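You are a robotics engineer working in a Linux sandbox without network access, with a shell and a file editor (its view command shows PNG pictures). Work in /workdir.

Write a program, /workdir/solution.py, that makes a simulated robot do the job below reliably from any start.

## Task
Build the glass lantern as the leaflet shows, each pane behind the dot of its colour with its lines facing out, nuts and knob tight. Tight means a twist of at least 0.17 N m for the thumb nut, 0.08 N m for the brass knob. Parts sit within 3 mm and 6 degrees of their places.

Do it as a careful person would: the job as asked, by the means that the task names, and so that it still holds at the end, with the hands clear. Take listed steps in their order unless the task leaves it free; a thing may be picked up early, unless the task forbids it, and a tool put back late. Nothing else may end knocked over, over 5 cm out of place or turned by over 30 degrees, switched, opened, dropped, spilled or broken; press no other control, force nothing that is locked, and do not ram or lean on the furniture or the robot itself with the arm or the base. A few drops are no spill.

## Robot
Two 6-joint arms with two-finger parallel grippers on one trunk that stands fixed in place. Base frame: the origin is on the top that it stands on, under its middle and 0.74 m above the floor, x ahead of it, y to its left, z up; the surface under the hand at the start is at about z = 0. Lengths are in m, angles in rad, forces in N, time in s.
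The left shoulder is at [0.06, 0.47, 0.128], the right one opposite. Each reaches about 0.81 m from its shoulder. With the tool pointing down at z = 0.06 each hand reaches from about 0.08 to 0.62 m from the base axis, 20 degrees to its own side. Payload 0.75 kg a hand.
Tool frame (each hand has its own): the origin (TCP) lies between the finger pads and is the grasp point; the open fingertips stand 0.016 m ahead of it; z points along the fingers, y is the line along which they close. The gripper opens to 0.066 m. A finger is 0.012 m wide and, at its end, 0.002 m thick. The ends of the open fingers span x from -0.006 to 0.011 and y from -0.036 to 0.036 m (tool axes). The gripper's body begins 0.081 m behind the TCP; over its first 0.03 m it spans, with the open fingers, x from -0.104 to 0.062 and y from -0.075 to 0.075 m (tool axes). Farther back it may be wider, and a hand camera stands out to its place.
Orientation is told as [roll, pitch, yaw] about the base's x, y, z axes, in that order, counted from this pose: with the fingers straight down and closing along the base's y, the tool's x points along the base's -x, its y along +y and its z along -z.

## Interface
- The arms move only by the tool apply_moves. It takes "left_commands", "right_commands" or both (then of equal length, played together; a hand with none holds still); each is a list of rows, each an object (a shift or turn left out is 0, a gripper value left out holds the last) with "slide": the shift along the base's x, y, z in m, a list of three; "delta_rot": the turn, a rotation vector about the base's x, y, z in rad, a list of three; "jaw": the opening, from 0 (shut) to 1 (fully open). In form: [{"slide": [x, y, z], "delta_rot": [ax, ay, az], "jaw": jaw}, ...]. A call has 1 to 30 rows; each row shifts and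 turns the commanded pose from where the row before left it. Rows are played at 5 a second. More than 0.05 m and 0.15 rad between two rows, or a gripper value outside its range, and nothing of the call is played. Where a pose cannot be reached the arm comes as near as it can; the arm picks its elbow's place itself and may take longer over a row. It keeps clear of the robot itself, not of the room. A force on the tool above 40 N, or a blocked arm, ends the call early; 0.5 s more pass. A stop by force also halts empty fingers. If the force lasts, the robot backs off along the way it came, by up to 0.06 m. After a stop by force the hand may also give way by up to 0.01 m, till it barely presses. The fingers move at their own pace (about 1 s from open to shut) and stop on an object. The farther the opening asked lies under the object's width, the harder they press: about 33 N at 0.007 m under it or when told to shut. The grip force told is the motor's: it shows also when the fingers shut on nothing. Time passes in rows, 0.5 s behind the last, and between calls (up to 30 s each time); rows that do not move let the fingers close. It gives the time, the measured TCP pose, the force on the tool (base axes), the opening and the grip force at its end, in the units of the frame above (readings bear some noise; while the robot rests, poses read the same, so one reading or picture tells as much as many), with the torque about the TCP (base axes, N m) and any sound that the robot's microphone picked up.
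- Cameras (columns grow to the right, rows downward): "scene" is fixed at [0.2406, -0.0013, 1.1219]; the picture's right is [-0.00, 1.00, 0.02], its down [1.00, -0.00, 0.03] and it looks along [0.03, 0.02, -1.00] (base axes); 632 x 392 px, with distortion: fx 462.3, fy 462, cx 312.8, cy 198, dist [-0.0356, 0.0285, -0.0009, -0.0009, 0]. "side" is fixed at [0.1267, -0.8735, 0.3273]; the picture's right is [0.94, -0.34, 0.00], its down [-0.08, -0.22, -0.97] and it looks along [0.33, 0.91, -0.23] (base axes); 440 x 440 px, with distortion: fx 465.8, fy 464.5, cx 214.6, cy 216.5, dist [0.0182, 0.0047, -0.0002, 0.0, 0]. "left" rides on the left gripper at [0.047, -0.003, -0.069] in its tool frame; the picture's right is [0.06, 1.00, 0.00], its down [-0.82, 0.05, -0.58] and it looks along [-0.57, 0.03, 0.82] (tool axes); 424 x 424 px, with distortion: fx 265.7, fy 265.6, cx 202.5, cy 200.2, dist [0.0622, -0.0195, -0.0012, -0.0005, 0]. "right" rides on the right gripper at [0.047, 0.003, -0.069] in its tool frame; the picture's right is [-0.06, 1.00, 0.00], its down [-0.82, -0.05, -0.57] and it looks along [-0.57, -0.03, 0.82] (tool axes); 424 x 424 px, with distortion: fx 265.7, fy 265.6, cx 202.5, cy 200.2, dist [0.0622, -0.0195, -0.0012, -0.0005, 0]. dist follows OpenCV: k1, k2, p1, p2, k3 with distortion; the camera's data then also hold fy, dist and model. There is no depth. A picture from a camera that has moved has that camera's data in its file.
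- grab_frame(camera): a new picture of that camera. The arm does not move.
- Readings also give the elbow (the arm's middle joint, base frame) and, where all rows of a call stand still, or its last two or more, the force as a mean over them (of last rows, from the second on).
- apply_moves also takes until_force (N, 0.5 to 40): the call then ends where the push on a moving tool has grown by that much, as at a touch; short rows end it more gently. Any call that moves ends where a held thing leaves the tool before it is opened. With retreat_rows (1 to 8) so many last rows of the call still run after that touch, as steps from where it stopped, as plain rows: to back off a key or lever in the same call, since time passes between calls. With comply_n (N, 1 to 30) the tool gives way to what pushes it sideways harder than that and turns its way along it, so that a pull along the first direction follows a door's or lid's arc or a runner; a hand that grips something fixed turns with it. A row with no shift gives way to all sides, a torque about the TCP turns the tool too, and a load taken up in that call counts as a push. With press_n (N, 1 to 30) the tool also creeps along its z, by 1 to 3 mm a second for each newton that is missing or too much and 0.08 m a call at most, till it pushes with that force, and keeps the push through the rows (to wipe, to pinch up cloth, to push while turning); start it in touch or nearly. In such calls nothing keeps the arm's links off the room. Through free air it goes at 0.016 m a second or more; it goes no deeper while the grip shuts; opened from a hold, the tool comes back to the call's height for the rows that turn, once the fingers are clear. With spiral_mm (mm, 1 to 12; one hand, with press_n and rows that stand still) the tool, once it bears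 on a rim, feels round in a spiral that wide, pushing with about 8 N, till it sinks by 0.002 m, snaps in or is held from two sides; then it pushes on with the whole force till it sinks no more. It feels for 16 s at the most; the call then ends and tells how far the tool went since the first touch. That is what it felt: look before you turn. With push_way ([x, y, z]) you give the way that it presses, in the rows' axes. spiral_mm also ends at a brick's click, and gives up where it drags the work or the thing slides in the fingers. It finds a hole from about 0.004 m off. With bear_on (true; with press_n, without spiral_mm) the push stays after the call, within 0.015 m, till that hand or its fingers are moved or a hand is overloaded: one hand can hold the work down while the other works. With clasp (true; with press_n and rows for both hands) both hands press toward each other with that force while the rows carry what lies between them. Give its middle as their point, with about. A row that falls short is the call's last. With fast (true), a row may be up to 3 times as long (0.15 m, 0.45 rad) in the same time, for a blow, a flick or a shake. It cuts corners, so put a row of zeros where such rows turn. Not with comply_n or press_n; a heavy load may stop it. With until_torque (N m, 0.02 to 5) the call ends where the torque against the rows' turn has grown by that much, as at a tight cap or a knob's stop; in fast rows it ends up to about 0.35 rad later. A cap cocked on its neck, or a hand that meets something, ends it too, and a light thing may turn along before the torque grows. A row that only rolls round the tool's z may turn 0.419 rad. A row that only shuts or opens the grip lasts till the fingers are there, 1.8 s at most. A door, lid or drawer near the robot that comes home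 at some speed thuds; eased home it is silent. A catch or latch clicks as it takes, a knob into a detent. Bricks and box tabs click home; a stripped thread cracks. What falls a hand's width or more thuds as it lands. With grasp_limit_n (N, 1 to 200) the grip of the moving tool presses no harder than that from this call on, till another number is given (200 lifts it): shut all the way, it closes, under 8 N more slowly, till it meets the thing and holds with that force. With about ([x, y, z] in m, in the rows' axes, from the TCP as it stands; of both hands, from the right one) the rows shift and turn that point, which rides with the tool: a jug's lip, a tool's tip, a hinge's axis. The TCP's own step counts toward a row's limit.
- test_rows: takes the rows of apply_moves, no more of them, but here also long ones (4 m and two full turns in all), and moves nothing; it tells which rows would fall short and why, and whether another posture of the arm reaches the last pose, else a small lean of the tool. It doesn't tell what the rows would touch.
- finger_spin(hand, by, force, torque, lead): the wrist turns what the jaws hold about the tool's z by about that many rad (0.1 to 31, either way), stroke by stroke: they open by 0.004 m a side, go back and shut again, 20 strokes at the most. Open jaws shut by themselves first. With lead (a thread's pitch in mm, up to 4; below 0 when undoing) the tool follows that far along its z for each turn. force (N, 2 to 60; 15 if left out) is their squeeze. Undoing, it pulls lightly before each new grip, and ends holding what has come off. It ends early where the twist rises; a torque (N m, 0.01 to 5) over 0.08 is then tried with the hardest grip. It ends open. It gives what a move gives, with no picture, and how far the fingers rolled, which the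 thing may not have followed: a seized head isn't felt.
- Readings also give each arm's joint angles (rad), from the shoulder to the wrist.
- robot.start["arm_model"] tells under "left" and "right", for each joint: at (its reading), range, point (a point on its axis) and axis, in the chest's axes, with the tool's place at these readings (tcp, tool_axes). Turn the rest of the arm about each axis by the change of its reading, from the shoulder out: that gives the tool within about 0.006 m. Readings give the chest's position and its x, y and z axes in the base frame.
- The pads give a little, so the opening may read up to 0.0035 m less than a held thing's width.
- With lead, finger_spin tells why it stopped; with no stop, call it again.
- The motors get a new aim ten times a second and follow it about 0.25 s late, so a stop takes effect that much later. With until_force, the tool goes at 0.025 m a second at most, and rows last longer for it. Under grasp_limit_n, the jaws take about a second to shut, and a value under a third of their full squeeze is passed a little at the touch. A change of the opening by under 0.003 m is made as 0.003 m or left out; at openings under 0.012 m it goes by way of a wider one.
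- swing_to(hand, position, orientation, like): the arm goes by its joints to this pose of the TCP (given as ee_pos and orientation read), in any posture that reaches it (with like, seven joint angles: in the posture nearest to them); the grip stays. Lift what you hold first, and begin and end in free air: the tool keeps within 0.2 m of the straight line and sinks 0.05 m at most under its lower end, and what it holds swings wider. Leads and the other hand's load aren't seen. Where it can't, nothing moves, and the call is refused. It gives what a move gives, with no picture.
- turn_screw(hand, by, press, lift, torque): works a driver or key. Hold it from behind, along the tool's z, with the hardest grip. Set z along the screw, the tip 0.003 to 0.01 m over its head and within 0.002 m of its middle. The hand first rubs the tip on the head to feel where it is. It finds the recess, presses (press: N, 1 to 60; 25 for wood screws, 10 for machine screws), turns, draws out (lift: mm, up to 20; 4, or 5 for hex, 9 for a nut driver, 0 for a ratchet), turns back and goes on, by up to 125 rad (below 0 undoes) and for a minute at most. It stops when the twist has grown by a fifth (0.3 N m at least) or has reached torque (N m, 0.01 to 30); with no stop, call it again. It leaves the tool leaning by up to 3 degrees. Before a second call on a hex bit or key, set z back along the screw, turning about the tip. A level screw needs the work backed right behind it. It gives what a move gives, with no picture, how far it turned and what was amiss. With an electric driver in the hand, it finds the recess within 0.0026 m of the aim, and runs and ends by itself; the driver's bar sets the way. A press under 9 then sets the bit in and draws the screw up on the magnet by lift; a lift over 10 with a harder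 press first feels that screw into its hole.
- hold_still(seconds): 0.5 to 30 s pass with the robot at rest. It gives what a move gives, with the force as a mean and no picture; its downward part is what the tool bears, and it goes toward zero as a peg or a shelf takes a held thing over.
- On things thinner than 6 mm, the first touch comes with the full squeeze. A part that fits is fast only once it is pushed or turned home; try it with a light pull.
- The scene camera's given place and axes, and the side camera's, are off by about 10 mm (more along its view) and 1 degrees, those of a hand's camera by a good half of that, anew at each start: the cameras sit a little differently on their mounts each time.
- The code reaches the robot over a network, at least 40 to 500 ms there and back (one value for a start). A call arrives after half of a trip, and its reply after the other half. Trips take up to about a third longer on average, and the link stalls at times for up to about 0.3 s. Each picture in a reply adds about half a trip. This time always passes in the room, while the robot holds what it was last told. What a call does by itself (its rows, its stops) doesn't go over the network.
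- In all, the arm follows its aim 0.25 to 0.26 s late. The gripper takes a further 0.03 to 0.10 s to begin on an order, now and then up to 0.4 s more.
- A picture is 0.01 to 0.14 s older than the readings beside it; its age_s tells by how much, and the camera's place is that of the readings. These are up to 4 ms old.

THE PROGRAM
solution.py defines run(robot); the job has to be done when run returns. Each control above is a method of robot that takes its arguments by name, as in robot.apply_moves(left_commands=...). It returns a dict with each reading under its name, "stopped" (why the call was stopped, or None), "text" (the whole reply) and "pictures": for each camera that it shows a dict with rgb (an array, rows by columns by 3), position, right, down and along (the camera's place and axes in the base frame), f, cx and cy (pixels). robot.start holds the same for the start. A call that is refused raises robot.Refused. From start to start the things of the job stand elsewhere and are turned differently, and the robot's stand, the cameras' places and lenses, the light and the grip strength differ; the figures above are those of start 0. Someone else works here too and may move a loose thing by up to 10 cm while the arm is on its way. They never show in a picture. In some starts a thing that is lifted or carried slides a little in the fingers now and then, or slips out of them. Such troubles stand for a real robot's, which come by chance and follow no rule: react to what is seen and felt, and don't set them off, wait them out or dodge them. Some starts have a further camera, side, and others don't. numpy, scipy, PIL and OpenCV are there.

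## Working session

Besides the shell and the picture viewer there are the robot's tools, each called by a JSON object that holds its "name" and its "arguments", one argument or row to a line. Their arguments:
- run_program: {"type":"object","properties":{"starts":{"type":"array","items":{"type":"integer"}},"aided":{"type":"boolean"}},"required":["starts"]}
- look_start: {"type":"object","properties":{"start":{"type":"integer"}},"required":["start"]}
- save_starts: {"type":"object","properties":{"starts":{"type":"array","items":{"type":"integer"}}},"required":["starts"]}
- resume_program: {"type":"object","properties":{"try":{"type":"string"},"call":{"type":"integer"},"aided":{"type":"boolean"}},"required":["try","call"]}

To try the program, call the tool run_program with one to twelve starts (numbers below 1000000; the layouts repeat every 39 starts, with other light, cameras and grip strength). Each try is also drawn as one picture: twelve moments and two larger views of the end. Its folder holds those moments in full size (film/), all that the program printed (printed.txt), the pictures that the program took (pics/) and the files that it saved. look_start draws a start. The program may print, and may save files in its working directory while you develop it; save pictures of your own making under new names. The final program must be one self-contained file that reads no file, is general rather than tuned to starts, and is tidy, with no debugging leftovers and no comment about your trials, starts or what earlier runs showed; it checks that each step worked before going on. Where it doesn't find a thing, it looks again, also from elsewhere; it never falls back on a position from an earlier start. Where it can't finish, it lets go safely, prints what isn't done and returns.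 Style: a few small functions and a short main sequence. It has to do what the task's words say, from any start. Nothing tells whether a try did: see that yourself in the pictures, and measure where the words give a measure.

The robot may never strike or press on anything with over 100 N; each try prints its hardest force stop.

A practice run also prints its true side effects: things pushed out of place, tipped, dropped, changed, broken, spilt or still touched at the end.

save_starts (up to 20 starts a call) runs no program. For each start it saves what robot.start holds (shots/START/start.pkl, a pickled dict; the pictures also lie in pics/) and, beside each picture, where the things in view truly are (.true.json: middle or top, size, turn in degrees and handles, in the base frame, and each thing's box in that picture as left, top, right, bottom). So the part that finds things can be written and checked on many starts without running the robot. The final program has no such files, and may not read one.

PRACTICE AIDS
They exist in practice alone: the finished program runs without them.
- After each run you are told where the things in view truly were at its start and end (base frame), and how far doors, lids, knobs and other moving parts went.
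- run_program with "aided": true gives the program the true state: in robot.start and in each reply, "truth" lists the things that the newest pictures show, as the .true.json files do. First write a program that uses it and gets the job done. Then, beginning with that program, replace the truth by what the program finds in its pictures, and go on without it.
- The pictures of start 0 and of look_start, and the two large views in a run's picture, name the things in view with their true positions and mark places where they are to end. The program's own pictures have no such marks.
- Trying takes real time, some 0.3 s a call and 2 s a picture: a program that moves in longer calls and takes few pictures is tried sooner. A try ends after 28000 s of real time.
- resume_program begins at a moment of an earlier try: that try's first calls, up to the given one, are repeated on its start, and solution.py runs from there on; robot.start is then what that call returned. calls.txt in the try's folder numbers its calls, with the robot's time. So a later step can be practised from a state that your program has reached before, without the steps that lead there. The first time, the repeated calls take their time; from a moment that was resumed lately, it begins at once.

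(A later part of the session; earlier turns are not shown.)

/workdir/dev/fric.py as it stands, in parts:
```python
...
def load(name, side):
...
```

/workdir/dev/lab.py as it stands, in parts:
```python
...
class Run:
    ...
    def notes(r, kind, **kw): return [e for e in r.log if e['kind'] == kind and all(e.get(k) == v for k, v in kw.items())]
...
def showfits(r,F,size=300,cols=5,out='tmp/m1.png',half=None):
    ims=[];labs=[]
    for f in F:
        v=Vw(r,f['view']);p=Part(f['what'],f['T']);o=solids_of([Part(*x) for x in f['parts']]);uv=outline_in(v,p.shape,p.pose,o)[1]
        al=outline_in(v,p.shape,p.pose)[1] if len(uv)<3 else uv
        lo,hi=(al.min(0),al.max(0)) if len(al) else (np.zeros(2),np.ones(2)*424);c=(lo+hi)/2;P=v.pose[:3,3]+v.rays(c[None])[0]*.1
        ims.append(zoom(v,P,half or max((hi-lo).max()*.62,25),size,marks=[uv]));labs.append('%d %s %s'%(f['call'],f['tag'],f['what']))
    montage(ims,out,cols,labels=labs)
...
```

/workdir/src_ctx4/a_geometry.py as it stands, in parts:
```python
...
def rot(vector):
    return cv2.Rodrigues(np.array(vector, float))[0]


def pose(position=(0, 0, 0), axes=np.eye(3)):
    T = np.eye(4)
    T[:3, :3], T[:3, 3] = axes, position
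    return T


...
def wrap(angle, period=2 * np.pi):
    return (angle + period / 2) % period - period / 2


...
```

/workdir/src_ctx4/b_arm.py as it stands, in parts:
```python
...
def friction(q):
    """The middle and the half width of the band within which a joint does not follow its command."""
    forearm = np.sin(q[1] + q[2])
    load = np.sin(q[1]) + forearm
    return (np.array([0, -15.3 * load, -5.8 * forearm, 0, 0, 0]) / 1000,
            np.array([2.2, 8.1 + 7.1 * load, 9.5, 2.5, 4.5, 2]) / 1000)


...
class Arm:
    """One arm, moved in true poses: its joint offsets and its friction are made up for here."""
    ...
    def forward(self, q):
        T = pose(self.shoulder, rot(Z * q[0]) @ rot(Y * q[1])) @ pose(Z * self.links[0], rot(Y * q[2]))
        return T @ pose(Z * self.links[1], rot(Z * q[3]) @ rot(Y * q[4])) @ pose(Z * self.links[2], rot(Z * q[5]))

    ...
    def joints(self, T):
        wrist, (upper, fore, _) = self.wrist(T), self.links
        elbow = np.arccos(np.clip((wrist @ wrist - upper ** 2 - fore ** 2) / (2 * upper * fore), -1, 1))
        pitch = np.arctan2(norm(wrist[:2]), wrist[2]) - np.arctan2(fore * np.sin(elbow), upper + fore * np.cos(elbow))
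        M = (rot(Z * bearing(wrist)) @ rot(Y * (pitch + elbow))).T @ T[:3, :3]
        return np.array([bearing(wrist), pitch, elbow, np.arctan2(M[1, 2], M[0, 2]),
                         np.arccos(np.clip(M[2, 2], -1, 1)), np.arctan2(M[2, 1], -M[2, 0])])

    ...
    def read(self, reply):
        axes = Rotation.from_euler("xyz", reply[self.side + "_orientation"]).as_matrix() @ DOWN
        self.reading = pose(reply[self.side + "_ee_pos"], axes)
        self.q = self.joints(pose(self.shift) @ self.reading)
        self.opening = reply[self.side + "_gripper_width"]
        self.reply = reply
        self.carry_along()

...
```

```bash
cd /workdir; awk '/---- thumb nut 1/{f=1} f' runs/024_start4/printed.txt | grep -v "fit lantern" | cut -c1-190 | head -150
```

```text
451 ---- thumb nut 1
  451 plan nut  left cost 0.49 lean 0.00 q5 0.17 -> 0.06  (0.1s)
  451 plan nut  left cost 0.48 lean 0.00 q5 0.00 -> 0.06  (0.1s)
  453 fit standing/take nut 0.93 n64 -0.8 -0.2 -3.4 -0.0 -0.0 -0.0
  455 fit standing/close_in nut 0.82 n64 -0.3 -0.0 0.7 0.0 -0.0 0.0
  457 fit standing/close_in nut 0.69 n64 0.1 -0.3 -0.2 -0.0 0.0 -0.0
  459 fit standing/close_in nut 0.70 n64 0.1 0.1 0.7 0.0 -0.0 0.0
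  461 fit standing/close_in nut 0.79 n64 0.0 -0.6 -1.3 -0.0 -0.0 -0.0
  464 fit held/take nut 0.79 n34 -0.2 0.7 0.9 0.7 0.3 -0.0
  466 fit held/hover nut 0.66 n35 0.1 -0.1 -0.2 -0.1 0.1 0.0
  468 fit held/line_up nut 0.76 n35 0.2 -0.1 0.3 0.4 -0.2 -0.0
  470 fit held/line_up nut 0.76 n35 -0.0 -0.1 0.2 0.1 -0.1 -0.0
  472 fit held/line_up nut 0.74 n35 0.0 -0.0 0.1 0.1 -0.0 -0.0
  472 LINED probe [0. 0.] off [ 0.86 -0.43  3.08] turn 0.0 tilt [0.1 0.1] [ 1.3 -3.1  6.5]
  475 twist 3.400 did 3.392 tcp [-0.3  0.5 23.5] torque [0.21, 0.09, 0.06] [-0.1  4.8  0.6] 0.0224
  476 fit held/screw_on nut 0.90 n35 0.2 -0.1 -0.3 0.1 -0.1 0.0
  480 fit standing/screw_on nut 0.73 n64 0.5 1.5 0.2 0.0 0.0 0.0
  482 fit standing/close_in nut 0.72 n64 0.5 1.3 -1.4 0.0 -0.0 -0.0
  485 twist 3.400 did 3.391 tcp [-2.1 -2.2 22.9] torque [0.02, 0.01, 0.03] [ 1.3 -6.1  3.5] 0.0226
  486 fit held/screw_on nut 0.76 n36 2.2 2.9 2.5 -0.2 0.1 -0.0
  490 fit standing/screw_on nut 0.73 n64 0.0 1.4 -0.8 -0.0 -0.0 0.0
  492 fit standing/close_in nut 0.79 n64 0.2 -0.1 -0.3 0.0 -0.0 -0.0
  494 fit standing/close_in nut 0.75 n64 -0.1 0.3 -0.5 0.0 -0.0 -0.0
  496 fit standing/close_in nut 0.68 n64 0.2 -0.2 0.7 0.0 -0.0 -0.0
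  499 twist 3.400 did 3.387 tcp [-3.1 -3.3 21.9] torque [0.23, -0.06, 0.04] [  1.  -14.4   3.9] 0.0226
  500 fit held/screw_on nut 0.73 n37 1.1 1.9 -0.1 0.2 -0.1 0.0
  504 fit standing/screw_on nut 0.73 n64 1.0 2.0 0.0 0.0 -0.0 -0.0
  506 fit standing/close_in nut 0.66 n64 -0.1 -0.1 0.2 0.0 -0.0 -0.0
  509 twist 3.400 did 3.391 tcp [-1.3 -0.7 20.8] torque [-0.19, 0.05, 0.09] [ 0.2  0.1 -0.6] 0.0236
  510 fit held/screw_on nut 0.82 n35 0.2 0.2 0.1 0.3 -0.2 0.0
  514 fit standing/screw_on nut 0.69 n64 0.1 0.4 2.1 0.0 0.0 0.0
  516 fit standing/close_in nut 0.71 n64 0.3 0.2 -1.0 0.0 -0.0 -0.0
  519 twist 3.400 did 3.395 tcp [-0.5  0.4 23.9] torque [-0.2, -0.02, 0.1] [-2.5 13.1 -0.7] 0.0241
  520 fit held/screw_on nut 0.86 n37 0.1 0.0 -0.1 0.2 -0.1 0.0
  524 fit standing/screw_on nut 0.74 n64 -0.5 -0.4 1.5 0.0 -0.0 0.0
  526 fit standing/close_in nut 0.67 n64 0.1 -0.1 -0.0 -0.0 0.0 0.0
  529 twist 3.400 did 3.400 tcp [-0.4  0.6 22.6] torque [-0.44, -0.12, 0.1] [-4.1 18.4  0.2] 0.0226
  530 fit held/screw_on nut 0.81 n28 -1.6 -2.7 -4.1 -2.9 1.9 0.0
  534 fit standing/screw_on nut 0.68 n64 1.5 2.5 1.6 0.0 -0.0 -0.0
  536 fit standing/close_in nut 0.72 n64 -0.2 -0.5 0.9 0.0 -0.0 -0.0
  539 twist 3.400 did 3.396 tcp [-0.5  0.9 19.7] torque [-0.29, 0.1, 0.1] [-4.2 20.1  0.1] 0.0226
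  540 fit held/screw_on nut 0.87 n28 -1.7 -2.2 -0.9 -2.9 2.0 0.0
  544 fit standing/screw_on nut 0.60 n64 1.4 2.7 1.4 0.0 -0.0 -0.0
  546 fit standing/close_in nut 0.70 n64 0.1 0.4 -0.5 0.0 -0.0 -0.0
  549 twist 3.400 did 3.395 tcp [-3.5 -2.8 19. ] torque [0.38, -0.03, 0.04] [ -1.  -15.2   9.1] 0.0226
  550 fit held/screw_on nut 0.95 n27 1.0 1.2 -0.0 -0.0 -0.0 0.0
  554 fit standing/screw_on nut 0.71 n64 0.9 2.3 0.9 0.0 -0.0 -0.0
  556 fit standing/close_in nut 0.75 n64 0.4 0.2 -0.2 0.0 -0.0 -0.0
  559 twist 3.400 did 3.395 tcp [-2.5 -1.9 19.6] torque [0.41, 0.03, 0.07] [  0.8 -12.2   8.8] 0.0226
  560 fit held/screw_on nut 0.74 n28 0.6 0.8 -0.2 0.0 -0.0 0.0
  564 fit standing/screw_on nut 0.70 n64 1.3 2.2 1.6 0.0 -0.0 -0.0
  566 fit standing/close_in nut 0.74 n64 0.1 0.3 -0.7 0.0 0.0 -0.0
  569 twist 3.400 did 3.393 tcp [-2.6 -2.6 20.2] torque [0.6, -0.08, 0.04] [-1.6 -7.4 10.5] 0.0226
  570 fit held/screw_on nut 0.87 n28 0.9 1.1 -0.6 0.0 -0.0 0.0
  574 fit standing/screw_on nut 0.73 n53 0.8 2.2 0.4 0.0 -0.0 -0.0
  576 fit standing/close_in nut 0.84 n53 0.1 0.3 -0.5 0.0 -0.0 -0.0
  578 fit standing/close_in nut 0.72 n53 0.2 -0.4 0.6 0.0 -0.0 -0.0
  581 twist 3.400 did 3.388 tcp [-2.9 -2.5 17.9] torque [0.44, 0.07, 0.03] [  0.6 -14.1   7.9] 0.0226
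  582 fit held/screw_on nut 0.83 n27 1.1 1.5 -0.7 -0.1 0.1 -0.0
  586 fit standing/screw_on nut 0.79 n53 0.9 2.3 1.0 0.0 -0.0 -0.0
  588 fit standing/close_in nut 0.75 n51 0.3 0.2 -0.5 0.0 -0.0 -0.0
  [590] STOP apply_moves stopped in row 27 (left hand): the torque grew by the amount asked; the commanded pose is now the measured one
  590 twist 3.400 did 2.531 tcp [-0.2 -1.5 19.1] torque [-0.38, 0.01, -0.15] [-0.9  3.3 -0.2] 0.0226
  591 twist 0.015 did -0.003 tcp [-0.2 -1.4 19.2] torque [0.42, -0.07, 0.0] [  2.1 -19.6   6.3] 0.0224
  592 twist 0.030 did -0.002 tcp [-0.2 -1.4 19.1] torque [0.46, 0.26, 0.19] [  2.6 -15.9   8.2] 0.0224
  593 twist 0.045 did 0.008 tcp [-0.2 -1.3 19.2] torque [0.46, -0.08, 0.23] [  0.8 -18.5   7.8] 0.0226
  594 twist 0.060 did 0.026 tcp [-0.1 -0.3 19.1] torque [-0.49, -0.02, 0.29] [-0.3  6.3 -4.4] 0.0226
  598 fit standing/install nut 1.00 n49 0.0 -0.5 -2.2 0.0 -0.0 0.0
RESULT thumb nut 1 [ 0.2 -0.4 -2.2] 0.0 deg, share 1.00
598 ---- thumb nut 2
  598 plan nut  left cost 0.64 lean 0.00 q5 0.17 -> 0.12  (0.1s)
  600 fit standing/take nut 0.77 n64 -0.5 -1.1 -3.6 0.0 0.0 -0.0
  602 fit standing/close_in nut 0.74 n64 -0.1 -0.3 -1.0 -0.0 0.0 -0.0
  604 fit standing/close_in nut 0.81 n64 0.1 0.6 1.3 0.0 -0.0 0.0
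  606 fit standing/close_in nut 0.72 n64 0.2 0.0 0.2 0.0 -0.0 0.0
  609 fit held/take nut 0.79 n37 0.3 -0.5 -0.4 0.8 0.1 -0.0
  611 fit held/hover nut 0.74 n35 0.1 -0.5 0.7 -0.1 0.0 -0.0
  613 fit held/line_up nut 0.79 n36 -0.2 -0.2 0.5 -0.1 0.1 0.0
  615 fit held/line_up nut 0.83 n35 0.6 1.2 -0.2 0.3 -0.1 -0.0
  615 LINED probe [0. 0.] off [ 0.16 -0.49 -2.37] turn 0.0 tilt [1.5 0.2] [  2.7 -14.5  -0.5]
  618 twist 5.400 did 5.404 tcp [-0.9 -1.2 23.7] torque [-0.4, 0.05, 0.07] [-7.6 31.1 -7.7] 0.0226
  619 fit held/screw_on nut 0.94 n28 -3.0 3.6 -5.1 2.8 2.0 -0.0
  623 fit standing/screw_on nut 0.69 n64 3.7 -3.9 5.5 0.0 0.0 -0.0
  625 fit standing/close_in nut 0.76 n64 -0.3 0.3 -0.0 0.0 0.0 0.0
  627 fit standing/close_in nut 0.80 n64 -0.3 -0.2 -0.2 0.0 -0.0 0.0
  630 twist 5.400 did 5.399 tcp [-1.3  0.5 22.7] torque [-0.23, 0.04, 0.06] [-5.2 16.   0.1] 0.0226
  631 fit held/screw_on nut 0.83 n35 -0.4 0.5 -0.1 -0.3 -0.2 0.0
  635 fit standing/screw_on nut 0.66 n64 0.7 0.3 0.0 -0.0 0.0 0.0
  637 fit standing/close_in nut 0.67 n64 0.1 0.1 -0.5 -0.0 0.0 -0.0
  640 twist 5.400 did 5.404 tcp [ 0.4 -0.7 19.4] torque [-0.25, 0.03, 0.08] [-3.6 18.7 -1. ] 0.0226
  641 fit held/screw_on nut 0.86 n35 -0.4 0.3 0.5 -0.2 -0.2 0.0
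  645 fit standing/screw_on nut 0.84 n64 1.0 0.2 -0.0 -0.0 0.0 -0.0
  647 fit standing/close_in nut 0.73 n64 -0.2 -0.3 0.4 -0.0 0.0 -0.0
  649 fit standing/close_in nut 0.65 n64 0.1 0.3 -0.5 -0.0 0.0 -0.0
  651 fit standing/close_in nut 0.67 n64 -0.2 -0.2 0.5 -0.0 0.0 0.0
  [653] STOP apply_moves stopped in row 14 (left hand): the torque grew by the amount asked; the commanded pose is now the measured one
  653 twist 5.400 did 1.248 tcp [-0.8 -0.1 17.3] torque [-0.24, -0.1, -0.09] [-2.  10.7 -0.1] 0.0226
  654 twist 0.015 did 0.004 tcp [-0.6  0.3 18. ] torque [0.67, 0.03, 0.01] [  6.2 -27.7   7.1] 0.0229
  655 twist 0.030 did 0.023 tcp [-1.7  0.5 18.1] torque [-0.39, -0.03, 0.06] [-4.1 22.3 -5.7] 0.0227
  656 twist 0.045 did 0.039 tcp [-1.7  0.5 18.1] torque [-0.33, -0.13, 0.07] [-4.2 20.8 -5.2] 0.0227
  657 twist 0.060 did 0.054 tcp [-1.7  0.4 18.1] torque [0.6, 0.01, 0.01] [ 3.2 -9.7  7.4] 0.0227
  658 twist 0.075 did 0.063 tcp [-1.7  0.4 18.1] torque [0.59, -0.02, 0.04] [  3.  -10.3   7.5] 0.0227
  659 twist 0.090 did 0.084 tcp [-1.8  0.4 18.1] torque [0.51, -0.03, 0.05] [ 2.6 -7.3  5.9] 0.0227
  660 twist 0.105 did 0.100 tcp [-1.8  0.4 18.1] torque [0.67, -0.03, 0.02] [  4.5 -14.8  11.6] 0.0227
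  661 twist 0.120 did 0.108 tcp [-1.8  0.4 18.1] torque [0.57, 0.01, 0.04] [  2.5 -11.1   7.7] 0.0227
  662 twist 0.135 did 0.128 tcp [-1.8  0.4 18.1] torque [0.63, -0.05, 0.05] [  3.5 -14.7   9.9] 0.0227
  663 twist 0.150 did 0.147 tcp [-1.8  0.5 18.1] torque [-0.32, -0.17, 0.07] [-2.9 19.  -2.8] 0.0227
  664 twist 0.165 did 0.157 tcp [-1.7  0.4 18.2] torque [-0.07, -0.09, 0.04] [ 1.1 -3.1  2.3] 0.0227
  665 twist 0.180 did 0.177 tcp [-1.7  0.4 18.2] torque [-0.1, -0.14, 0.07] [0.9 2.  0.5] 0.0227
  666 twist 0.195 did 0.184 tcp [-1.7  0.4 18.2] torque [-0.02, -0.05, 0.08] [ 2.4 -1.1  0.6] 0.0227
  667 twist 0.210 did 0.201 tcp [-1.8  0.4 18.2] torque [-0.35, -0.19, 0.12] [-0.4  8.3  0.7] 0.0227
  668 twist 0.225 did 0.220 tcp [-1.8  0.4 18.2] torque [0.48, -0.06, 0.04] [ 3.1 -7.8  5.6] 0.0227
  669 fit held/screw_on nut 0.86 n35 0.3 -0.1 -0.4 0.1 0.1 -0.0
  672 fit standing/screw_on nut 0.80 n64 -0.0 0.8 -0.9 -0.0 0.0 -0.0
  674 fit standing/close_in nut 0.65 n64 0.2 0.2 0.3 -0.0 0.0 -0.0
  676 fit standing/close_in nut 0.77 n64 -0.3 -0.2 0.2 -0.0 -0.0 0.0
  678 fit standing/close_in nut 0.75 n64 -0.0 0.0 -0.1 -0.0 0.0 0.0
  681 twist 5.400 did 5.398 tcp [-1.  -0.1 18.4] torque [0.41, 0.02, 0.05] [  7.5 -34.4   6.1] 0.0224
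  682 fit held/screw_on nut 0.92 n35 -0.3 0.3 0.1 -0.1 -0.1 -0.0
  686 fit standing/screw_on nut 0.82 n64 0.2 0.1 -0.6 0.0 0.0 0.0
  688 fit standing/close_in nut 0.75 n64 0.1 0.4 -0.7 -0.0 0.0 0.0
  690 fit standing/close_in nut 0.71 n64 -0.1 -0.4 0.7 -0.0 0.0 -0.0
  693 twist 5.400 did 5.392 tcp [-2.2 -0.5 21.9] torque [0.38, -0.05, 0.03] [  1.2 -10.6   4.7] 0.0226
  694 fit held/screw_on nut 0.88 n26 -2.0 3.0 -4.4 2.8 1.9 -0.0
  698 fit standing/screw_on nut 0.75 n64 2.4 -2.8 3.6 -0.0 0.0 -0.0
  700 fit standing/close_in nut 0.72 n64 -0.1 0.5 -0.2 -0.0 0.0 0.0
  703 twist 5.400 did 5.398 tcp [-3.  -0.5 19.6] torque [0.6, 0.1, 0.01] [  3.4 -19.1  16.8] 0.0226
  704 fit held/screw_on nut 0.93 n28 -0.2 0.4 0.7 0.1 0.1 0.0
  708 fit standing/screw_on nut 0.72 n53 0.7 0.2 -0.7 -0.0 0.0 -0.0
  710 fit standing/close_in nut 0.76 n51 0.2 0.2 -0.1 -0.0 0.0 -0.0
  712 fit standing/close_in nut 0.74 n51 -0.1 0.0 -0.0 0.0 0.0 -0.0
  [715] STOP apply_moves stopped in row 8 (left hand): the torque grew by the amount asked; the commanded pose is now the measured one
  715 twist 5.400 did 3.701 tcp [-4.8  0.4 19.5] torque [-0.33, -0.02, -0.09] [-3.  13.5 -0.7] 0.0227
  716 twist 0.015 did 0.003 tcp [-4.7  0.7 19.4] torque [0.34, -0.07, 0.21] [ 0.7 -9.   5.2] 0.0226
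  717 twist 0.030 did 0.007 tcp [-4.6  0.7 19.3] torque [-0.2, -0.2, 0.46] [-4.5 21.1  0. ] 0.0226
  721 fit standing/install nut 0.94 n51 -1.7 -0.6 -1.6 -0.0 0.0 0.0
RESULT thumb nut 2 [-1.5 -1.1 -1.6] 0.0 deg, share 0.94
721 ---- thumb nut 3
Trouble: no nut was found
784 STOCK {'nut': -1} 11s cap(455,-162,0) candle(449,-299,2) cup(396,243,0) knob(563,-200,1)
784 ---- thumb nut 3
Trouble: no nut was found
847 STOCK complete 11s cap(454,-162,1) candle(448,-299,0) cup(396,243,0) nut(141,370,13) knob(563,-201,2)
847 ---- thumb nut 3
  no plan nut
  847 plan nut  left cost 0.77 lean 0.12 q5 -0.07 -> -0.47  (0.5s)
  847 plan nut  left cost 0.57 lean 0.00 q5 -1.02 -> 0.14  (0.1s)
  851 fit standing/take nut 0.91 n64 1.0 -1.6 -2.6 0.0 -0.0 0.0
  853 fit standing/close_in nut 0.93 n64 0.1 -0.2 -0.3 0.0 -0.0 -0.0
  855 fit standing/close_in nut 0.90 n64 0.0 0.0 -0.2 0.0 -0.0 -0.0
```

```bash
cd /workdir; awk '/847 ---- thumb nut 3/{f=1} f' runs/024_start4/printed.txt | cut -c1-190 | head -70; ls runs/024_start4 runs/024_start4/film
```

```text
847 ---- thumb nut 3
  no plan nut
  847 plan nut  left cost 0.77 lean 0.12 q5 -0.07 -> -0.47  (0.5s)
  847 plan nut  left cost 0.57 lean 0.00 q5 -1.02 -> 0.14  (0.1s)
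  851 fit standing/take nut 0.91 n64 1.0 -1.6 -2.6 0.0 -0.0 0.0
  853 fit standing/close_in nut 0.93 n64 0.1 -0.2 -0.3 0.0 -0.0 -0.0
  855 fit standing/close_in nut 0.90 n64 0.0 0.0 -0.2 0.0 -0.0 -0.0
  857 fit standing/close_in nut 0.90 n64 0.3 -0.6 -1.7 -0.0 -0.0 -0.0
  859 fit standing/close_in nut 0.87 n64 0.2 0.0 0.3 -0.0 -0.0 -0.0
Trouble: the fingers missed the nut
Traceback (most recent call last):
  File "solution.py", line 1716, in shift_part
    p = part.pose[:2, 3].copy(); _shift(bench, part, *a); print('%d SHIFTED' % CALLS[0], part.kind, p.round(3), part.pose[:2, 3].round(3))
                                 ~~~~~~^^^^^^^^^^^^^^^^^
  File "solution.py", line 1233, in shift_part
    take(bench, way)
    ~~~~^^^^^^^^^^^^
  File "solution.py", line 1175, in take
    close_in(bench, arm, part, way.hold, (0.022, 0, 0, 0))
    ~~~~~~~~^^^^^^^^^^^^^^^^^^^^^^^^^^^^^^^^^^^^^^^^^^^^^^
  File "solution.py", line 1158, in close_in
    raise Trouble("the fingers missed the " + part.kind)
<run_path>.Trouble: the fingers missed the nut
                                                                                                                                                                                              
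runs/024_start4:
calls.txt
film
film.png
log.pkl
pics
printed.txt
solution.py

runs/024_start4/film:
00_0s.png
01_47s.png
02_104s.png
03_157s.png
04_254s.png
05_397s.png
06_545s.png
07_844s.png
08_994s.png
09_1164s.png
10_1436s.png
11_1676s.png
```

```bash
cd /workdir; cat > tmp/a.py <<'E'
from dev.lab import *
r=Run('024_start4')
F=[f for f in r.notes('fit') if f['call']>=851]
showfits(r,F,size=300,cols=5,half=70)
for n in range(856,862):
    if n in r.replies: print(n, r.replies[n][0], r.replies[n][1] if len(str(r.replies[n][1]))<200 else '', r.replies[n][2].get('left_gripper_width'), r.replies[n][2].get('left_ee_pos'), r.replies[n][2].get('left_finger_force'))
for f in F: print(f['T'][:3,3], f['view']['tcp'][:3,3])
E
./py tmp/a.py
```

```text
856 apply_moves  0.0486 [0.1287, 0.3792, 0.1018] 0.0
857 grab_frame {'camera': 'left'} None None None
858 apply_moves  0.0486 [0.1265, 0.3804, 0.1016] 0.0
859 grab_frame {'camera': 'left'} None None None
860 apply_moves {'left_commands': [{'jaw': 0.0}], 'grasp_limit_n': 20} 0.0 [0.1266, 0.3813, 0.1005] 4.7
[0.1429 0.3689 0.0107] [0.1402 0.3774 0.1038]
[0.143  0.3687 0.0104] [0.138  0.3814 0.1012]
[0.1431 0.3687 0.0102] [0.1361 0.3836 0.103 ]
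[0.1433 0.3681 0.0085] [0.134  0.3861 0.102 ]
[0.1435 0.3681 0.0088] [0.1321 0.3876 0.1019]
```

View /workdir/tmp/m1.png

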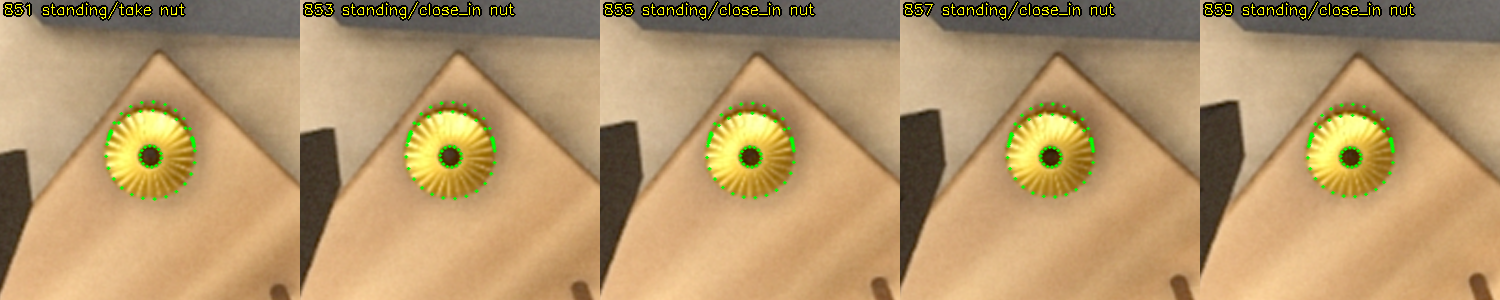

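```bash
cd /workdir; cat > tmp/a.py <<'E'
from dev.lab import *
r=Run('024_start4')
for n in (848,849,850,852,854,858):
    q=r.replies[n][2]
    print(n, r.replies[n][0], q.get('stopped'), q['text'][:900]); print()
E
./py tmp/a.py; grep -n "nut" shots/4/pics/*scene.true.json | head -5; python3 - <<'E'
import json,glob
import numpy as np
for s in range(39):
    fs=glob.glob(f'/workdir/shots/{s}/pics/*.true.json')
    things={}
    for f in fs:
        d=json.load(open(f))
        d=d if isinstance(d,list) else d.get('things',d)
        for t in d: things[t['name']]=t
    if s==0: print(list(things.values())[0])
    out=[]
    for n,t in things.items():
        c=np.array(t.get('centre',t.get('top',[0,0,0])))
        for sh in ([.06,.47],[.06,-.47]):
            d=np.linalg.norm(c[:2]-sh)
            if d<.2: out.append('%s %.3f (%.3f,%.3f)'%(n,d,c[0],c[1]))
    print(s,out)
E
```

```text
848 apply_moves None time: 1662.7
left_ee_pos: [0.2583, 0.5473, 0.2791]
left_orientation: [0.004, -0.056, 0.044]
left_ft_force: [-0.7, 0.2, 0.6]
left_wrist_torque: [-0.04, 0.01, -0.04]
left_gripper_width: 0.0656
left_finger_force: 0.0
left_joint angles: [-0.386, -0.501, 0.0, 1.874, 0.014, 1.716, -0.34]
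left_elbow: [-0.0253, 0.4348, 0.4201]
right_ee_pos: [0.2481, -0.5382, 0.2813]
right_orientation: [0.027, 0.009, 0.052]
right_ft_force: [-6.7, 3.9, -7.0]
right_wrist_torque: [0.12, 0.31, 0.03]
right_gripper_width: 0.066
right_finger_force: 0.1
right_joint angles: [-0.368, -0.494, 0.0, 1.862, 0.021, 1.792, -0.417]
right_elbow: [-0.0239, -0.4379, 0.42]
right joints allow a turn about the tool's z of: [3.316, -2.618]
chest position: [0.0001, 0.0, 0.128]
chest axes: [[1.0, 0.0, 0.0], [0.0, 1.0, 0.0], [0.0, 0.0, 1.0]]

849 apply_moves None time: 1664.1
left_ee_pos: [0.2581, 0.5473, 0.279]
left_orientation: [0.004, -0.056, 0.044]
left_ft_force: [0.4, 0.1, -0.3]
left_wrist_torque: [-0.04, 0.0, -0.01]
left_gripper_width: 0.0656
left_finger_force: 0.0
left_joint angles: [-0.386, -0.501, 0.0, 1.874, 0.014, 1.716, -0.34]
left_elbow: [-0.0253, 0.4348, 0.4201]
right_ee_pos: [0.2496, -0.5492, 0.2813]
right_orientation: [0.03, 0.01, -0.075]
right_ft_force: [-6.4, 4.4, -7.3]
right_wrist_torque: [-0.11, 0.07, 0.02]
right_gripper_width: 0.066
right_finger_force: 0.1
right_joint angles: [-0.419, -0.476, 0.0, 1.848, 0.024, 1.791, -0.34]
right_elbow: [-0.017, -0.4359, 0.422]
right joints allow a turn about the tool's z of: [3.316, -2.618]
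chest position: [0.0001, 0.0, 0.128]
chest axes: [[1.0, 0.0, 0.0], [0.0, 1.0, 0.0], [0.0, 0.0, 1.0]]

850 apply_moves None time: 1667.1
left_ee_pos: [0.1353, 0.3704, 0.104]
left_orientation: [-0.014, 0.094, -0.721]
left_ft_force: [-0.6, 1.5, 8.0]
left_wrist_torque: [0.29, 0.18, -0.06]
left_gripper_width: 0.0486
left_finger_force: 0.2
left_joint angles: [0.878, -0.677, 0.0, 2.574, 0.03, 1.335, 0.148]
left_elbow: [-0.03, 0.579, 0.3989]
left hand out of reach, approached as far as the arm can: row 11 (row 11: the arm would meet the robot's body; short by 0.01 m and 0.0 rad)
right_ee_pos: [0.2501, -0.5494, 0.282]
right_orientation: [0.03, 0.009, -0.075]
right_ft_force: [-6.0, 3.0, -6.6]
right_wrist_torque: [-0.05, 0.03, 0.0]
right_gripper_width: 0.066
right_finger_force: 0.0
right_joint angles: [-0.419, -0.475, 0.0, 1.847, 0.024, 1.791, -0.34]
right_elbow: [-0.017, -0.4359, 0.422]
left joints allow a turn about the tool's z of: [3.142, -2.793]
chest position: [0.0001, 0.0, 0.128]
chest axes: [[1.0, 0.0, 0.0], [0

852 apply_moves None time: 1668.4
left_ee_pos: [0.1328, 0.3746, 0.101]
left_orientation: [-0.002, 0.108, -0.721]
left_ft_force: [6.8, -5.2, 4.4]
left_wrist_torque: [0.24, 0.3, -0.03]
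left_gripper_width: 0.0486
left_finger_force: 0.1
left_joint angles: [0.887, -0.679, 0.0, 2.587, 0.021, 1.34, 0.159]
left_elbow: [-0.0301, 0.5799, 0.3988]
left hand out of reach, approached as far as the arm can: row 3 (row 3: the arm would meet the robot's body; short by 0.008 m and 0.0 rad)
right_ee_pos: [0.2503, -0.5495, 0.2822]
right_orientation: [0.03, 0.009, -0.075]
right_ft_force: [-4.3, 3.4, -4.5]
right_wrist_torque: [-0.07, 0.08, -0.01]
right_gripper_width: 0.066
right_finger_force: 0.1
right_joint angles: [-0.419, -0.475, 0.0, 1.845, 0.024, 1.791, -0.34]
right_elbow: [-0.017, -0.4359, 0.422]
left joints allow a turn about the tool's z of: [3.142, -2.793]
chest position: [0.0001, 0.0, 0.128]
chest axes: [[1.0, 0.0, 0.0]

854 apply_moves None time: 1670.0
left_ee_pos: [0.1309, 0.3766, 0.1028]
left_orientation: [0.003, 0.105, -0.726]
left_ft_force: [1.3, -2.9, 6.5]
left_wrist_torque: [0.26, 0.29, 0.04]
left_gripper_width: 0.0486
left_finger_force: 0.0
left_joint angles: [0.899, -0.696, 0.0, 2.59, 0.014, 1.353, 0.166]
left_elbow: [-0.0309, 0.585, 0.3962]
left hand out of reach, approached as far as the arm can: row 4 (row 4: the arm would meet the robot's body; short by 0.008 m and 0.0 rad)
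right_ee_pos: [0.2504, -0.5496, 0.2824]
right_orientation: [0.03, 0.009, -0.075]
right_ft_force: [-3.4, 3.3, -4.4]
right_wrist_torque: [-0.04, 0.05, 0.01]
right_gripper_width: 0.066
right_finger_force: 0.1
right_joint angles: [-0.421, -0.475, 0.0, 1.845, 0.024, 1.791, -0.34]
right_elbow: [-0.017, -0.4359, 0.422]
left joints allow a turn about the tool's z of: [3.142, -2.793]
chest position: [0.0001, 0.0, 0.128]
chest axes: [[1.0, 0.0, 0.0], 

858 apply_moves None time: 1673.5
left_ee_pos: [0.1265, 0.3804, 0.1016]
left_orientation: [0.007, 0.106, -0.721]
left_ft_force: [5.0, -9.5, 4.5]
left_wrist_torque: [0.25, 0.29, 0.04]
left_gripper_width: 0.0486
left_finger_force: 0.0
left_joint angles: [0.908, -0.717, 0.0, 2.604, 0.014, 1.363, 0.182]
left_elbow: [-0.034, 0.5899, 0.393]
left hand out of reach, approached as far as the arm can: row 5 (row 5: the arm would meet the robot's body; short by 0.005 m and 0.0 rad)
right_ee_pos: [0.2507, -0.5498, 0.2827]
right_orientation: [0.03, 0.007, -0.077]
right_ft_force: [-3.6, 2.4, -2.6]
right_wrist_torque: [-0.02, 0.14, -0.02]
right_gripper_width: 0.066
right_finger_force: 0.1
right_joint angles: [-0.421, -0.473, 0.0, 1.843, 0.024, 1.791, -0.339]
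right_elbow: [-0.017, -0.4359, 0.422]
left joints allow a turn about the tool's z of: [0.0, -1.047]
chest position: [0.0001, 0.0, 0.128]
chest axes: [[1.0, 0.0, 0.0], 

{'name': 'slate lantern base', 'centre': [0.256, -0.02, 0.072], 'size': [0.19, 0.19, 0.143], 'yaw': 170.0, 'tilt': 0, 'foot_top_z': [0.0, 0.143], 'box': [-28, -30, 281, 177]}
0 []
1 []
2 []
3 ['yellow pane 0.200 (0.256,-0.431)', 'blue pane 0.196 (0.241,-0.394)']
4 ['yellow pane 0.183 (0.151,-0.311)']
5 []
6 []
7 ['yellow pane 0.182 (0.230,-0.404)', 'blue pane 0.192 (0.221,-0.365)']
8 ['yellow pane 0.158 (0.170,-0.357)', 'blue pane 0.184 (0.163,-0.318)']
9 []
10 []
11 []
12 []
13 []
14 ['yellow pane 0.160 (0.171,-0.355)', 'blue pane 0.199 (0.193,-0.322)']
15 []
16 []
17 ['votive candle 0.149 (0.135,-0.341)']
18 ['votive candle 0.181 (0.119,-0.299)']
19 []
20 []
21 ['yellow pane 0.194 (0.238,-0.392)']
22 []
23 []
24 []
25 []
26 []
27 ['yellow pane 0.199 (0.192,-0.321)']
28 []
29 ['yellow pane 0.183 (0.221,-0.382)']
30 ['yellow pane 0.197 (0.246,-0.404)']
31 ['yellow pane 0.182 (0.221,-0.386)']
32 []
33 ['yellow pane 0.154 (0.211,-0.441)', 'blue pane 0.177 (0.225,-0.406)']
34 ['yellow pane 0.192 (0.191,-0.329)']
35 []
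36 ['yellow pane 0.180 (0.136,-0.307)']
37 ['yellow pane 0.183 (0.224,-0.389)', 'glass candle cup 0.139 (0.192,-0.513)']
38 ['yellow pane 0.166 (0.075,-0.305)']
```

```bash
cd /workdir; cat > tmp/a.py <<'E'
from dev.lab import *
class R: pass
for name in ('024_start4','024_start7','024_start25','024_start2'):
  r=Run(name); R.start=r.start
  for side in ('left','right'):
    a=Arm(R,side); q0=a.q.copy()
    C=a.forward(a.aim); rec=[]
    for n in sorted(r.replies):
        nm,kw,q=r.replies[n]
        if nm!='apply_moves': continue
        rows=kw.get(side+'_commands')
        if q.get('stopped') and rows or 'out of reach' in q['text']: break
        if not rows: continue
        for row in rows:
            C=pose(C[:3,3]+row.get('slide',np.zeros(3)), rot(row.get('delta_rot',np.zeros(3)))@C[:3,:3])
        qq=np.array(q[side+'_joint angles'])[[0,1,3,4,5,6]]
        a.read(q)
        if q[side+'_finger_force']<3: rec.append((C.copy(),a.q.copy(),n))
    def res(x):
        out=[]
        for C,q,n in rec:
            c=a.joints(pose(x[:3])@C@pose(0*Z,rot(x[3:6])))
            sag,band=friction(q)
            out.append(wrap(c-q-sag-x[6:12])/band)
        return np.array(out).ravel()
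    x=least_squares(lambda x:np.r_[res(x),x[6:]/.01],np.zeros(12),x_scale=.01).x
    print(name,side,len(rec),'shift',(x[:3]*1e3).round(1),'toolrot',(x[3:6]*1e3).round(1),'bias',(x[6:]*1e3).round(1),'rms',res(x).reshape(-1,6).std(0).round(2), res(0*x).reshape(-1,6).std(0).round(2))
E
./py tmp/a.py
```

```text
024_start4 left 175 shift [-0.9 -0.6 -4.2] toolrot [-5.1  3.  -1. ] bias [ 0.4  5.7 -2.4 -0.2  0.8 -0. ] rms [1.68 0.93 1.32 1.11 1.77 2.31] [2.18 1.06 1.81 2.06 2.23 3.8 ]
024_start4 right 85 shift [-1.3 -0.9 -3.8] toolrot [ 4.4  8.9 -0.4] bias [-0.7  9.5 -0.9  0.3 -1.9 -0. ] rms [1.91 0.76 0.93 1.11 1.17 2.04] [2.23 1.01 2.3  2.22 3.65 3.13]
024_start7 left 105 shift [ 0.8 -0.  -5.2] toolrot [-5.  -0.6 -3.2] bias [ 1.6  6.4  1.8 -1.3 -3.6 -0. ] rms [1.46 0.84 1.13 1.17 1.71 2.06] [2.05 0.93 1.61 2.25 2.19 2.81]
024_start7 right 59 shift [ 1.4  0.7 -3.2] toolrot [0.5 7.2 2.2] bias [-2.   8.   5.2  1.9 -8.1 -0. ] rms [1.77 0.65 0.77 1.18 1.07 1.94] [3.06 0.73 1.02 1.95 2.15 2.71]
024_start25 left 144 shift [-0.6 -2.  -2.7] toolrot [-4.7  3.1  2.7] bias [-0.1  6.6 -1.8 -0.1  0.2 -0. ] rms [2.57 0.76 1.17 1.21 1.48 2.64] [2.82 0.89 1.81 2.32 2.38 3.85]
024_start25 right 97 shift [ 1.5 -0.1 -1.6] toolrot [0.5 6.4 4.5] bias [-3.9  7.7 -0.2  1.4 -1.6  0. ] rms [1.9  0.78 0.9  1.11 1.3  3.09] [2.62 0.79 1.1  1.81 1.71 3.48]
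024_start2 left 143 shift [ 0.7 -0.8 -2.3] toolrot [-3.5  2.4 -3.2] bias [ 2.5 12.1 -3.  -1.1 -4.4 -0. ] rms [1.62 0.93 1.1  1.29 1.53 3.03] [2.22 0.94 1.32 2.22 1.99 3.34]
024_start2 right 78 shift [ 1.9  1.  -3.3] toolrot [ 2.7  6.9 -0.1] bias [-0.5 10.  -1.6  0.6 -3.3  0. ] rms [1.68 0.73 1.18 1.06 1.41 1.77] [3.04 0.77 1.45 1.91 2.16 2.88]
```

```bash
cd /workdir; cat > tmp/a.py <<'E'
from dev.lab import *
class R: pass
for name in ('024_start4','024_start7','024_start25','024_start2'):
  r=Run(name); R.start=r.start
  for side in ('left','right'):
    a=Arm(R,side); q0=a.q.copy()
    C=a.forward(a.aim); rec=[]; segs=[rec]
    for n in sorted(r.replies):
        nm,kw,q=r.replies[n]
        if nm!='apply_moves': continue
        rows=kw.get(side+'_commands')
        if not rows: continue
        a.read(q)
        if q.get('stopped') or 'out of reach' in q['text']:
            rec=[];segs.append(rec);C=a.reading.copy(); continue
        for row in rows:
            C=pose(C[:3,3]+row.get('slide',np.zeros(3)), rot(row.get('delta_rot',np.zeros(3)))@C[:3,:3])
        if q[side+'_finger_force']<3: rec.append((C.copy(),a.q.copy(),n))
    for rec in segs[1:]:
      if len(rec)<14: continue
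      def res(x):
        out=[]
        for C,q,n in rec:
            c=a.joints(pose(x[:3])@C@pose(0*Z,rot(x[3:6])))
            sag,band=friction(q)
            out.append(wrap(c-q-sag-x[6:12])/band)
        return np.array(out).ravel()
      x=least_squares(lambda x:np.r_[res(x),x[6:]/.01],np.zeros(12),x_scale=.01).x
      print(name,side,rec[0][2],len(rec),'shift',(x[:3]*1e3).round(1),'toolrot',(x[3:6]*1e3).round(1),'bias',(x[6:]*1e3).round(1),'rms',res(x).reshape(-1,6).std(0).round(2), res(0*x).reshape(-1,6).std(0).round(2))
E
./py tmp/a.py; grep -l finger_spin runs/*/calls.txt; cat dev/fric.py | head -70
```

```text
024_start4 left 596 21 shift [-5.6 -0.5 10.6] toolrot [  5.5 -20.4   6.2] bias [-16.6  -1.3  -1.9  -0.3  10.2   0. ] rms [1.45 0.78 1.44 0.93 1.69 2.43] [1.37 1.64 4.3  3.78 7.23 2.07]
024_start4 left 670 19 shift [ 1.5 -0.6 13.8] toolrot [ 24.2  -0.1 -12.1] bias [ 2.1  5.1  2.2  0.1 -4.   0. ] rms [1.19 0.79 0.81 1.   1.11 2.28] [3.   0.95 2.3  5.52 4.2  3.79]
024_start4 left 719 37 shift [ 0.5  0.3 12.1] toolrot [-23.  -13.7  -9.4] bias [ 0.9  9.1 -0.7 -0.4 -3.  -0. ] rms [1.69 0.7  0.9  0.98 1.01 1.88] [7.07 1.01 2.48 9.53 3.79 6.02]
024_start7 left 422 29 shift [ 0.7 -0.4  9.8] toolrot [ -5.5 -25.7  -7.7] bias [ 3.3 10.1 -0.7 -1.3 -4.8  0. ] rms [1.59 0.72 0.73 1.06 1.09 1.59] [4.38 1.92 3.68 5.81 6.17 3.77]
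024_start7 left 535 20 shift [ 3.3 -0.3  6.5] toolrot [20.7 -0.9 -4.6] bias [ 3.3 15.5 -7.9 -0.5 -5.8 -0. ] rms [1.45 0.8  0.75 1.5  1.74 4.28] [3.1  0.73 1.01 4.97 2.82 5.45]
024_start7 left 599 81 shift [ 0.7 -1.7  5.4] toolrot [-16.8  18.1   1.3] bias [ -1.5  15.1   4.4  -1.4 -14.6   0. ] rms [2.46 1.01 1.3  1.62 1.64 2.42] [4.57 1.12 2.13 5.54 5.06 4.83]
024_start25 left 566 19 shift [-0.1  1.1 11.9] toolrot [-10.   16.3 -11. ] bias [ 5.1  3.2 -0.7  0.3  3.6  0. ] rms [1.29 0.74 1.22 1.7  1.35 2.58] [3.01 1.19 1.68 2.71 5.6  4.5 ]
024_start25 right 681 39 shift [-1.7  2.6 10.7] toolrot [-12.9   7.4 -10.8] bias [ 4.6  2.9 -5.3  1.1  1.9  0. ] rms [1.95 0.81 1.15 0.99 1.7  2.97] [2.85 0.68 1.42 3.53 3.39 3.28]
024_start25 right 815 58 shift [ 0.  -2.4 16.4] toolrot [ -5.4 -21.6   2.6] bias [-2.4  6.3 -9.8  0.9 11.2 -0. ] rms [1.28 0.79 0.9  1.21 1.17 2.27] [2.64 0.92 2.35 5.41 5.46 4.31]
024_start2 left 551 42 shift [-2.9 -0.8  8.9] toolrot [24.6  9.7 -8.6] bias [-10.9  -0.7  10.2   0.4 -10.2  -0. ] rms [2.22 0.95 1.36 1.24 1.59 3.36] [4.57 1.32 2.54 7.98 5.22 7.16]
024_start2 left 668 43 shift [-0.1 -0.6 13.3] toolrot [ 15.   17.7 -14.3] bias [-0.  11.6 -5.1  0.1  1.6  0. ] rms [1.93 0.7  1.01 0.99 1.26 1.96] [5.44 1.38 4.4  7.82 5.38 6.03]
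024_start2 right 750 40 shift [ 1. -0.  6.] toolrot [22.6  1.4  1.7] bias [-3.2  9.6  5.4  0.4 -8.9 -0. ] rms [1.87 0.54 0.84 0.83 0.98 1.94] [6.25 0.76 1.53 7.05 3.48 4.97]
runs/023_start22/calls.txt
runs/023_start24/calls.txt
runs/023_start7/calls.txt
from dev.lab import *
class Rb: pass
def load(name, side):
    r=Run(name); rb=Rb(); rb.start=r.start; a=Arm(rb,side); T=a.tcp; q0=a.q.copy(); aims=[];obs=[]; t=0; cur=q0
    for n in sorted(r.replies):
        nm,kw,q=r.replies[n]
        if q.get('stopped') or kw.get('press_n') or kw.get('until_force') or (side+'_commands' in kw and kw[side+'_commands'][0].get('jaw')==0): break
        if 'time' not in q: continue
        rows=kw.get(side+'_commands',[]) if nm=='apply_moves' else []
        total=max(int(round((q['time']-t)/.1)),1); t=q['time']; tail=5+2*len(rows) if rows else 0
        aims+=[cur]*min(max(total-tail,0),40)
        for row in rows:
            T=pose(T[:3,3]+row.get('slide',[0,0,0]),rot(row.get('delta_rot',[0,0,0]))@T[:3,:3]); new=a.joints(T); aims+=[(cur+new)/2,new]; cur=new
        if rows:
            aims+=[cur]*5; a.read(q); obs.append((len(aims)-1,a.q.copy()))
    return a,np.array(aims),np.array([o[0] for o in obs]),np.array([o[1] for o in obs])
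D=[load(n,s) for n in ('009_start0','009_start6','009_start16','009_start25','010_start0','011_start20','012_start0','012_start20','012_start41') for s in ('left','right')]
N=max(len(d[1]) for d in D)
A=np.stack([np.vstack([d[1],np.tile(d[1][-1],(N-len(d[1]),1))]) for d in D],1)
def jac(a,q):
    T=a.forward(q);return np.array([np.r_[(a.forward(q+e)-T)[:3,3],six_of(inv(T)@a.forward(q+e))[3:]] for e in np.eye(6)*1e-6]).T/1e-6
JI=[np.array([inv(jac(d[0],q)) for q in d[3]]) for d in D]
JJ=[np.array([jac(d[0],q) for q in d[3]]) for d in D]
def sim(p):
    al=p[:6];w=p[6:12]/1e3;cr=p[12:18]/100;q=A[0].copy();out=[]
    for aim in A:
        g1=np.sin(q[:,1])+np.sin(q[:,1]+q[:,2]);g2=np.sin(q[:,1]+q[:,2])
        c=np.zeros_like(q);W=np.tile(w,(len(q),1));c[:,1]=p[18]*g1/1e3;W[:,1]+=p[19]*g1/1e3;c[:,2]=p[20]*g2/1e3
        e=aim-q-c;s=np.clip(e,-W,W);q=q+al*(e-s)+cr*s;out.append(q)
    return np.array(out)
def res(p,show=False):
    Q=sim(p);R=[]
    for i,d in enumerate(D):
        e=d[3]-Q[d[2],i];c=np.einsum('nij,nj->ni',JJ[i],e);c=c-np.median(c,0) if show else c-c.mean(0);R.append(c*[1e3,1e3,1e3,250,250,250])
        if show:print(i,len(c),(c.std(0)*1e3).round(1),'offset',(np.einsum('nij,nj->ni',JJ[i],e).mean(0)*1e3).round(1))
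    return np.vstack(R).ravel()
p=np.r_[[.4]*6,2,8,9,3,5,2,[2]*6,-13,8,-9]
s=least_squares(res,p,loss='soft_l1',x_scale=np.r_[[.1]*6,[2]*6,[1]*6,2,2,2],max_nfev=15,diff_step=1e-3)
print('alpha',s.x[:6],'\nwidth',s.x[6:12],'\ncreep',s.x[12:18],'\nload',s.x[18:]);res(s.x,True)
```

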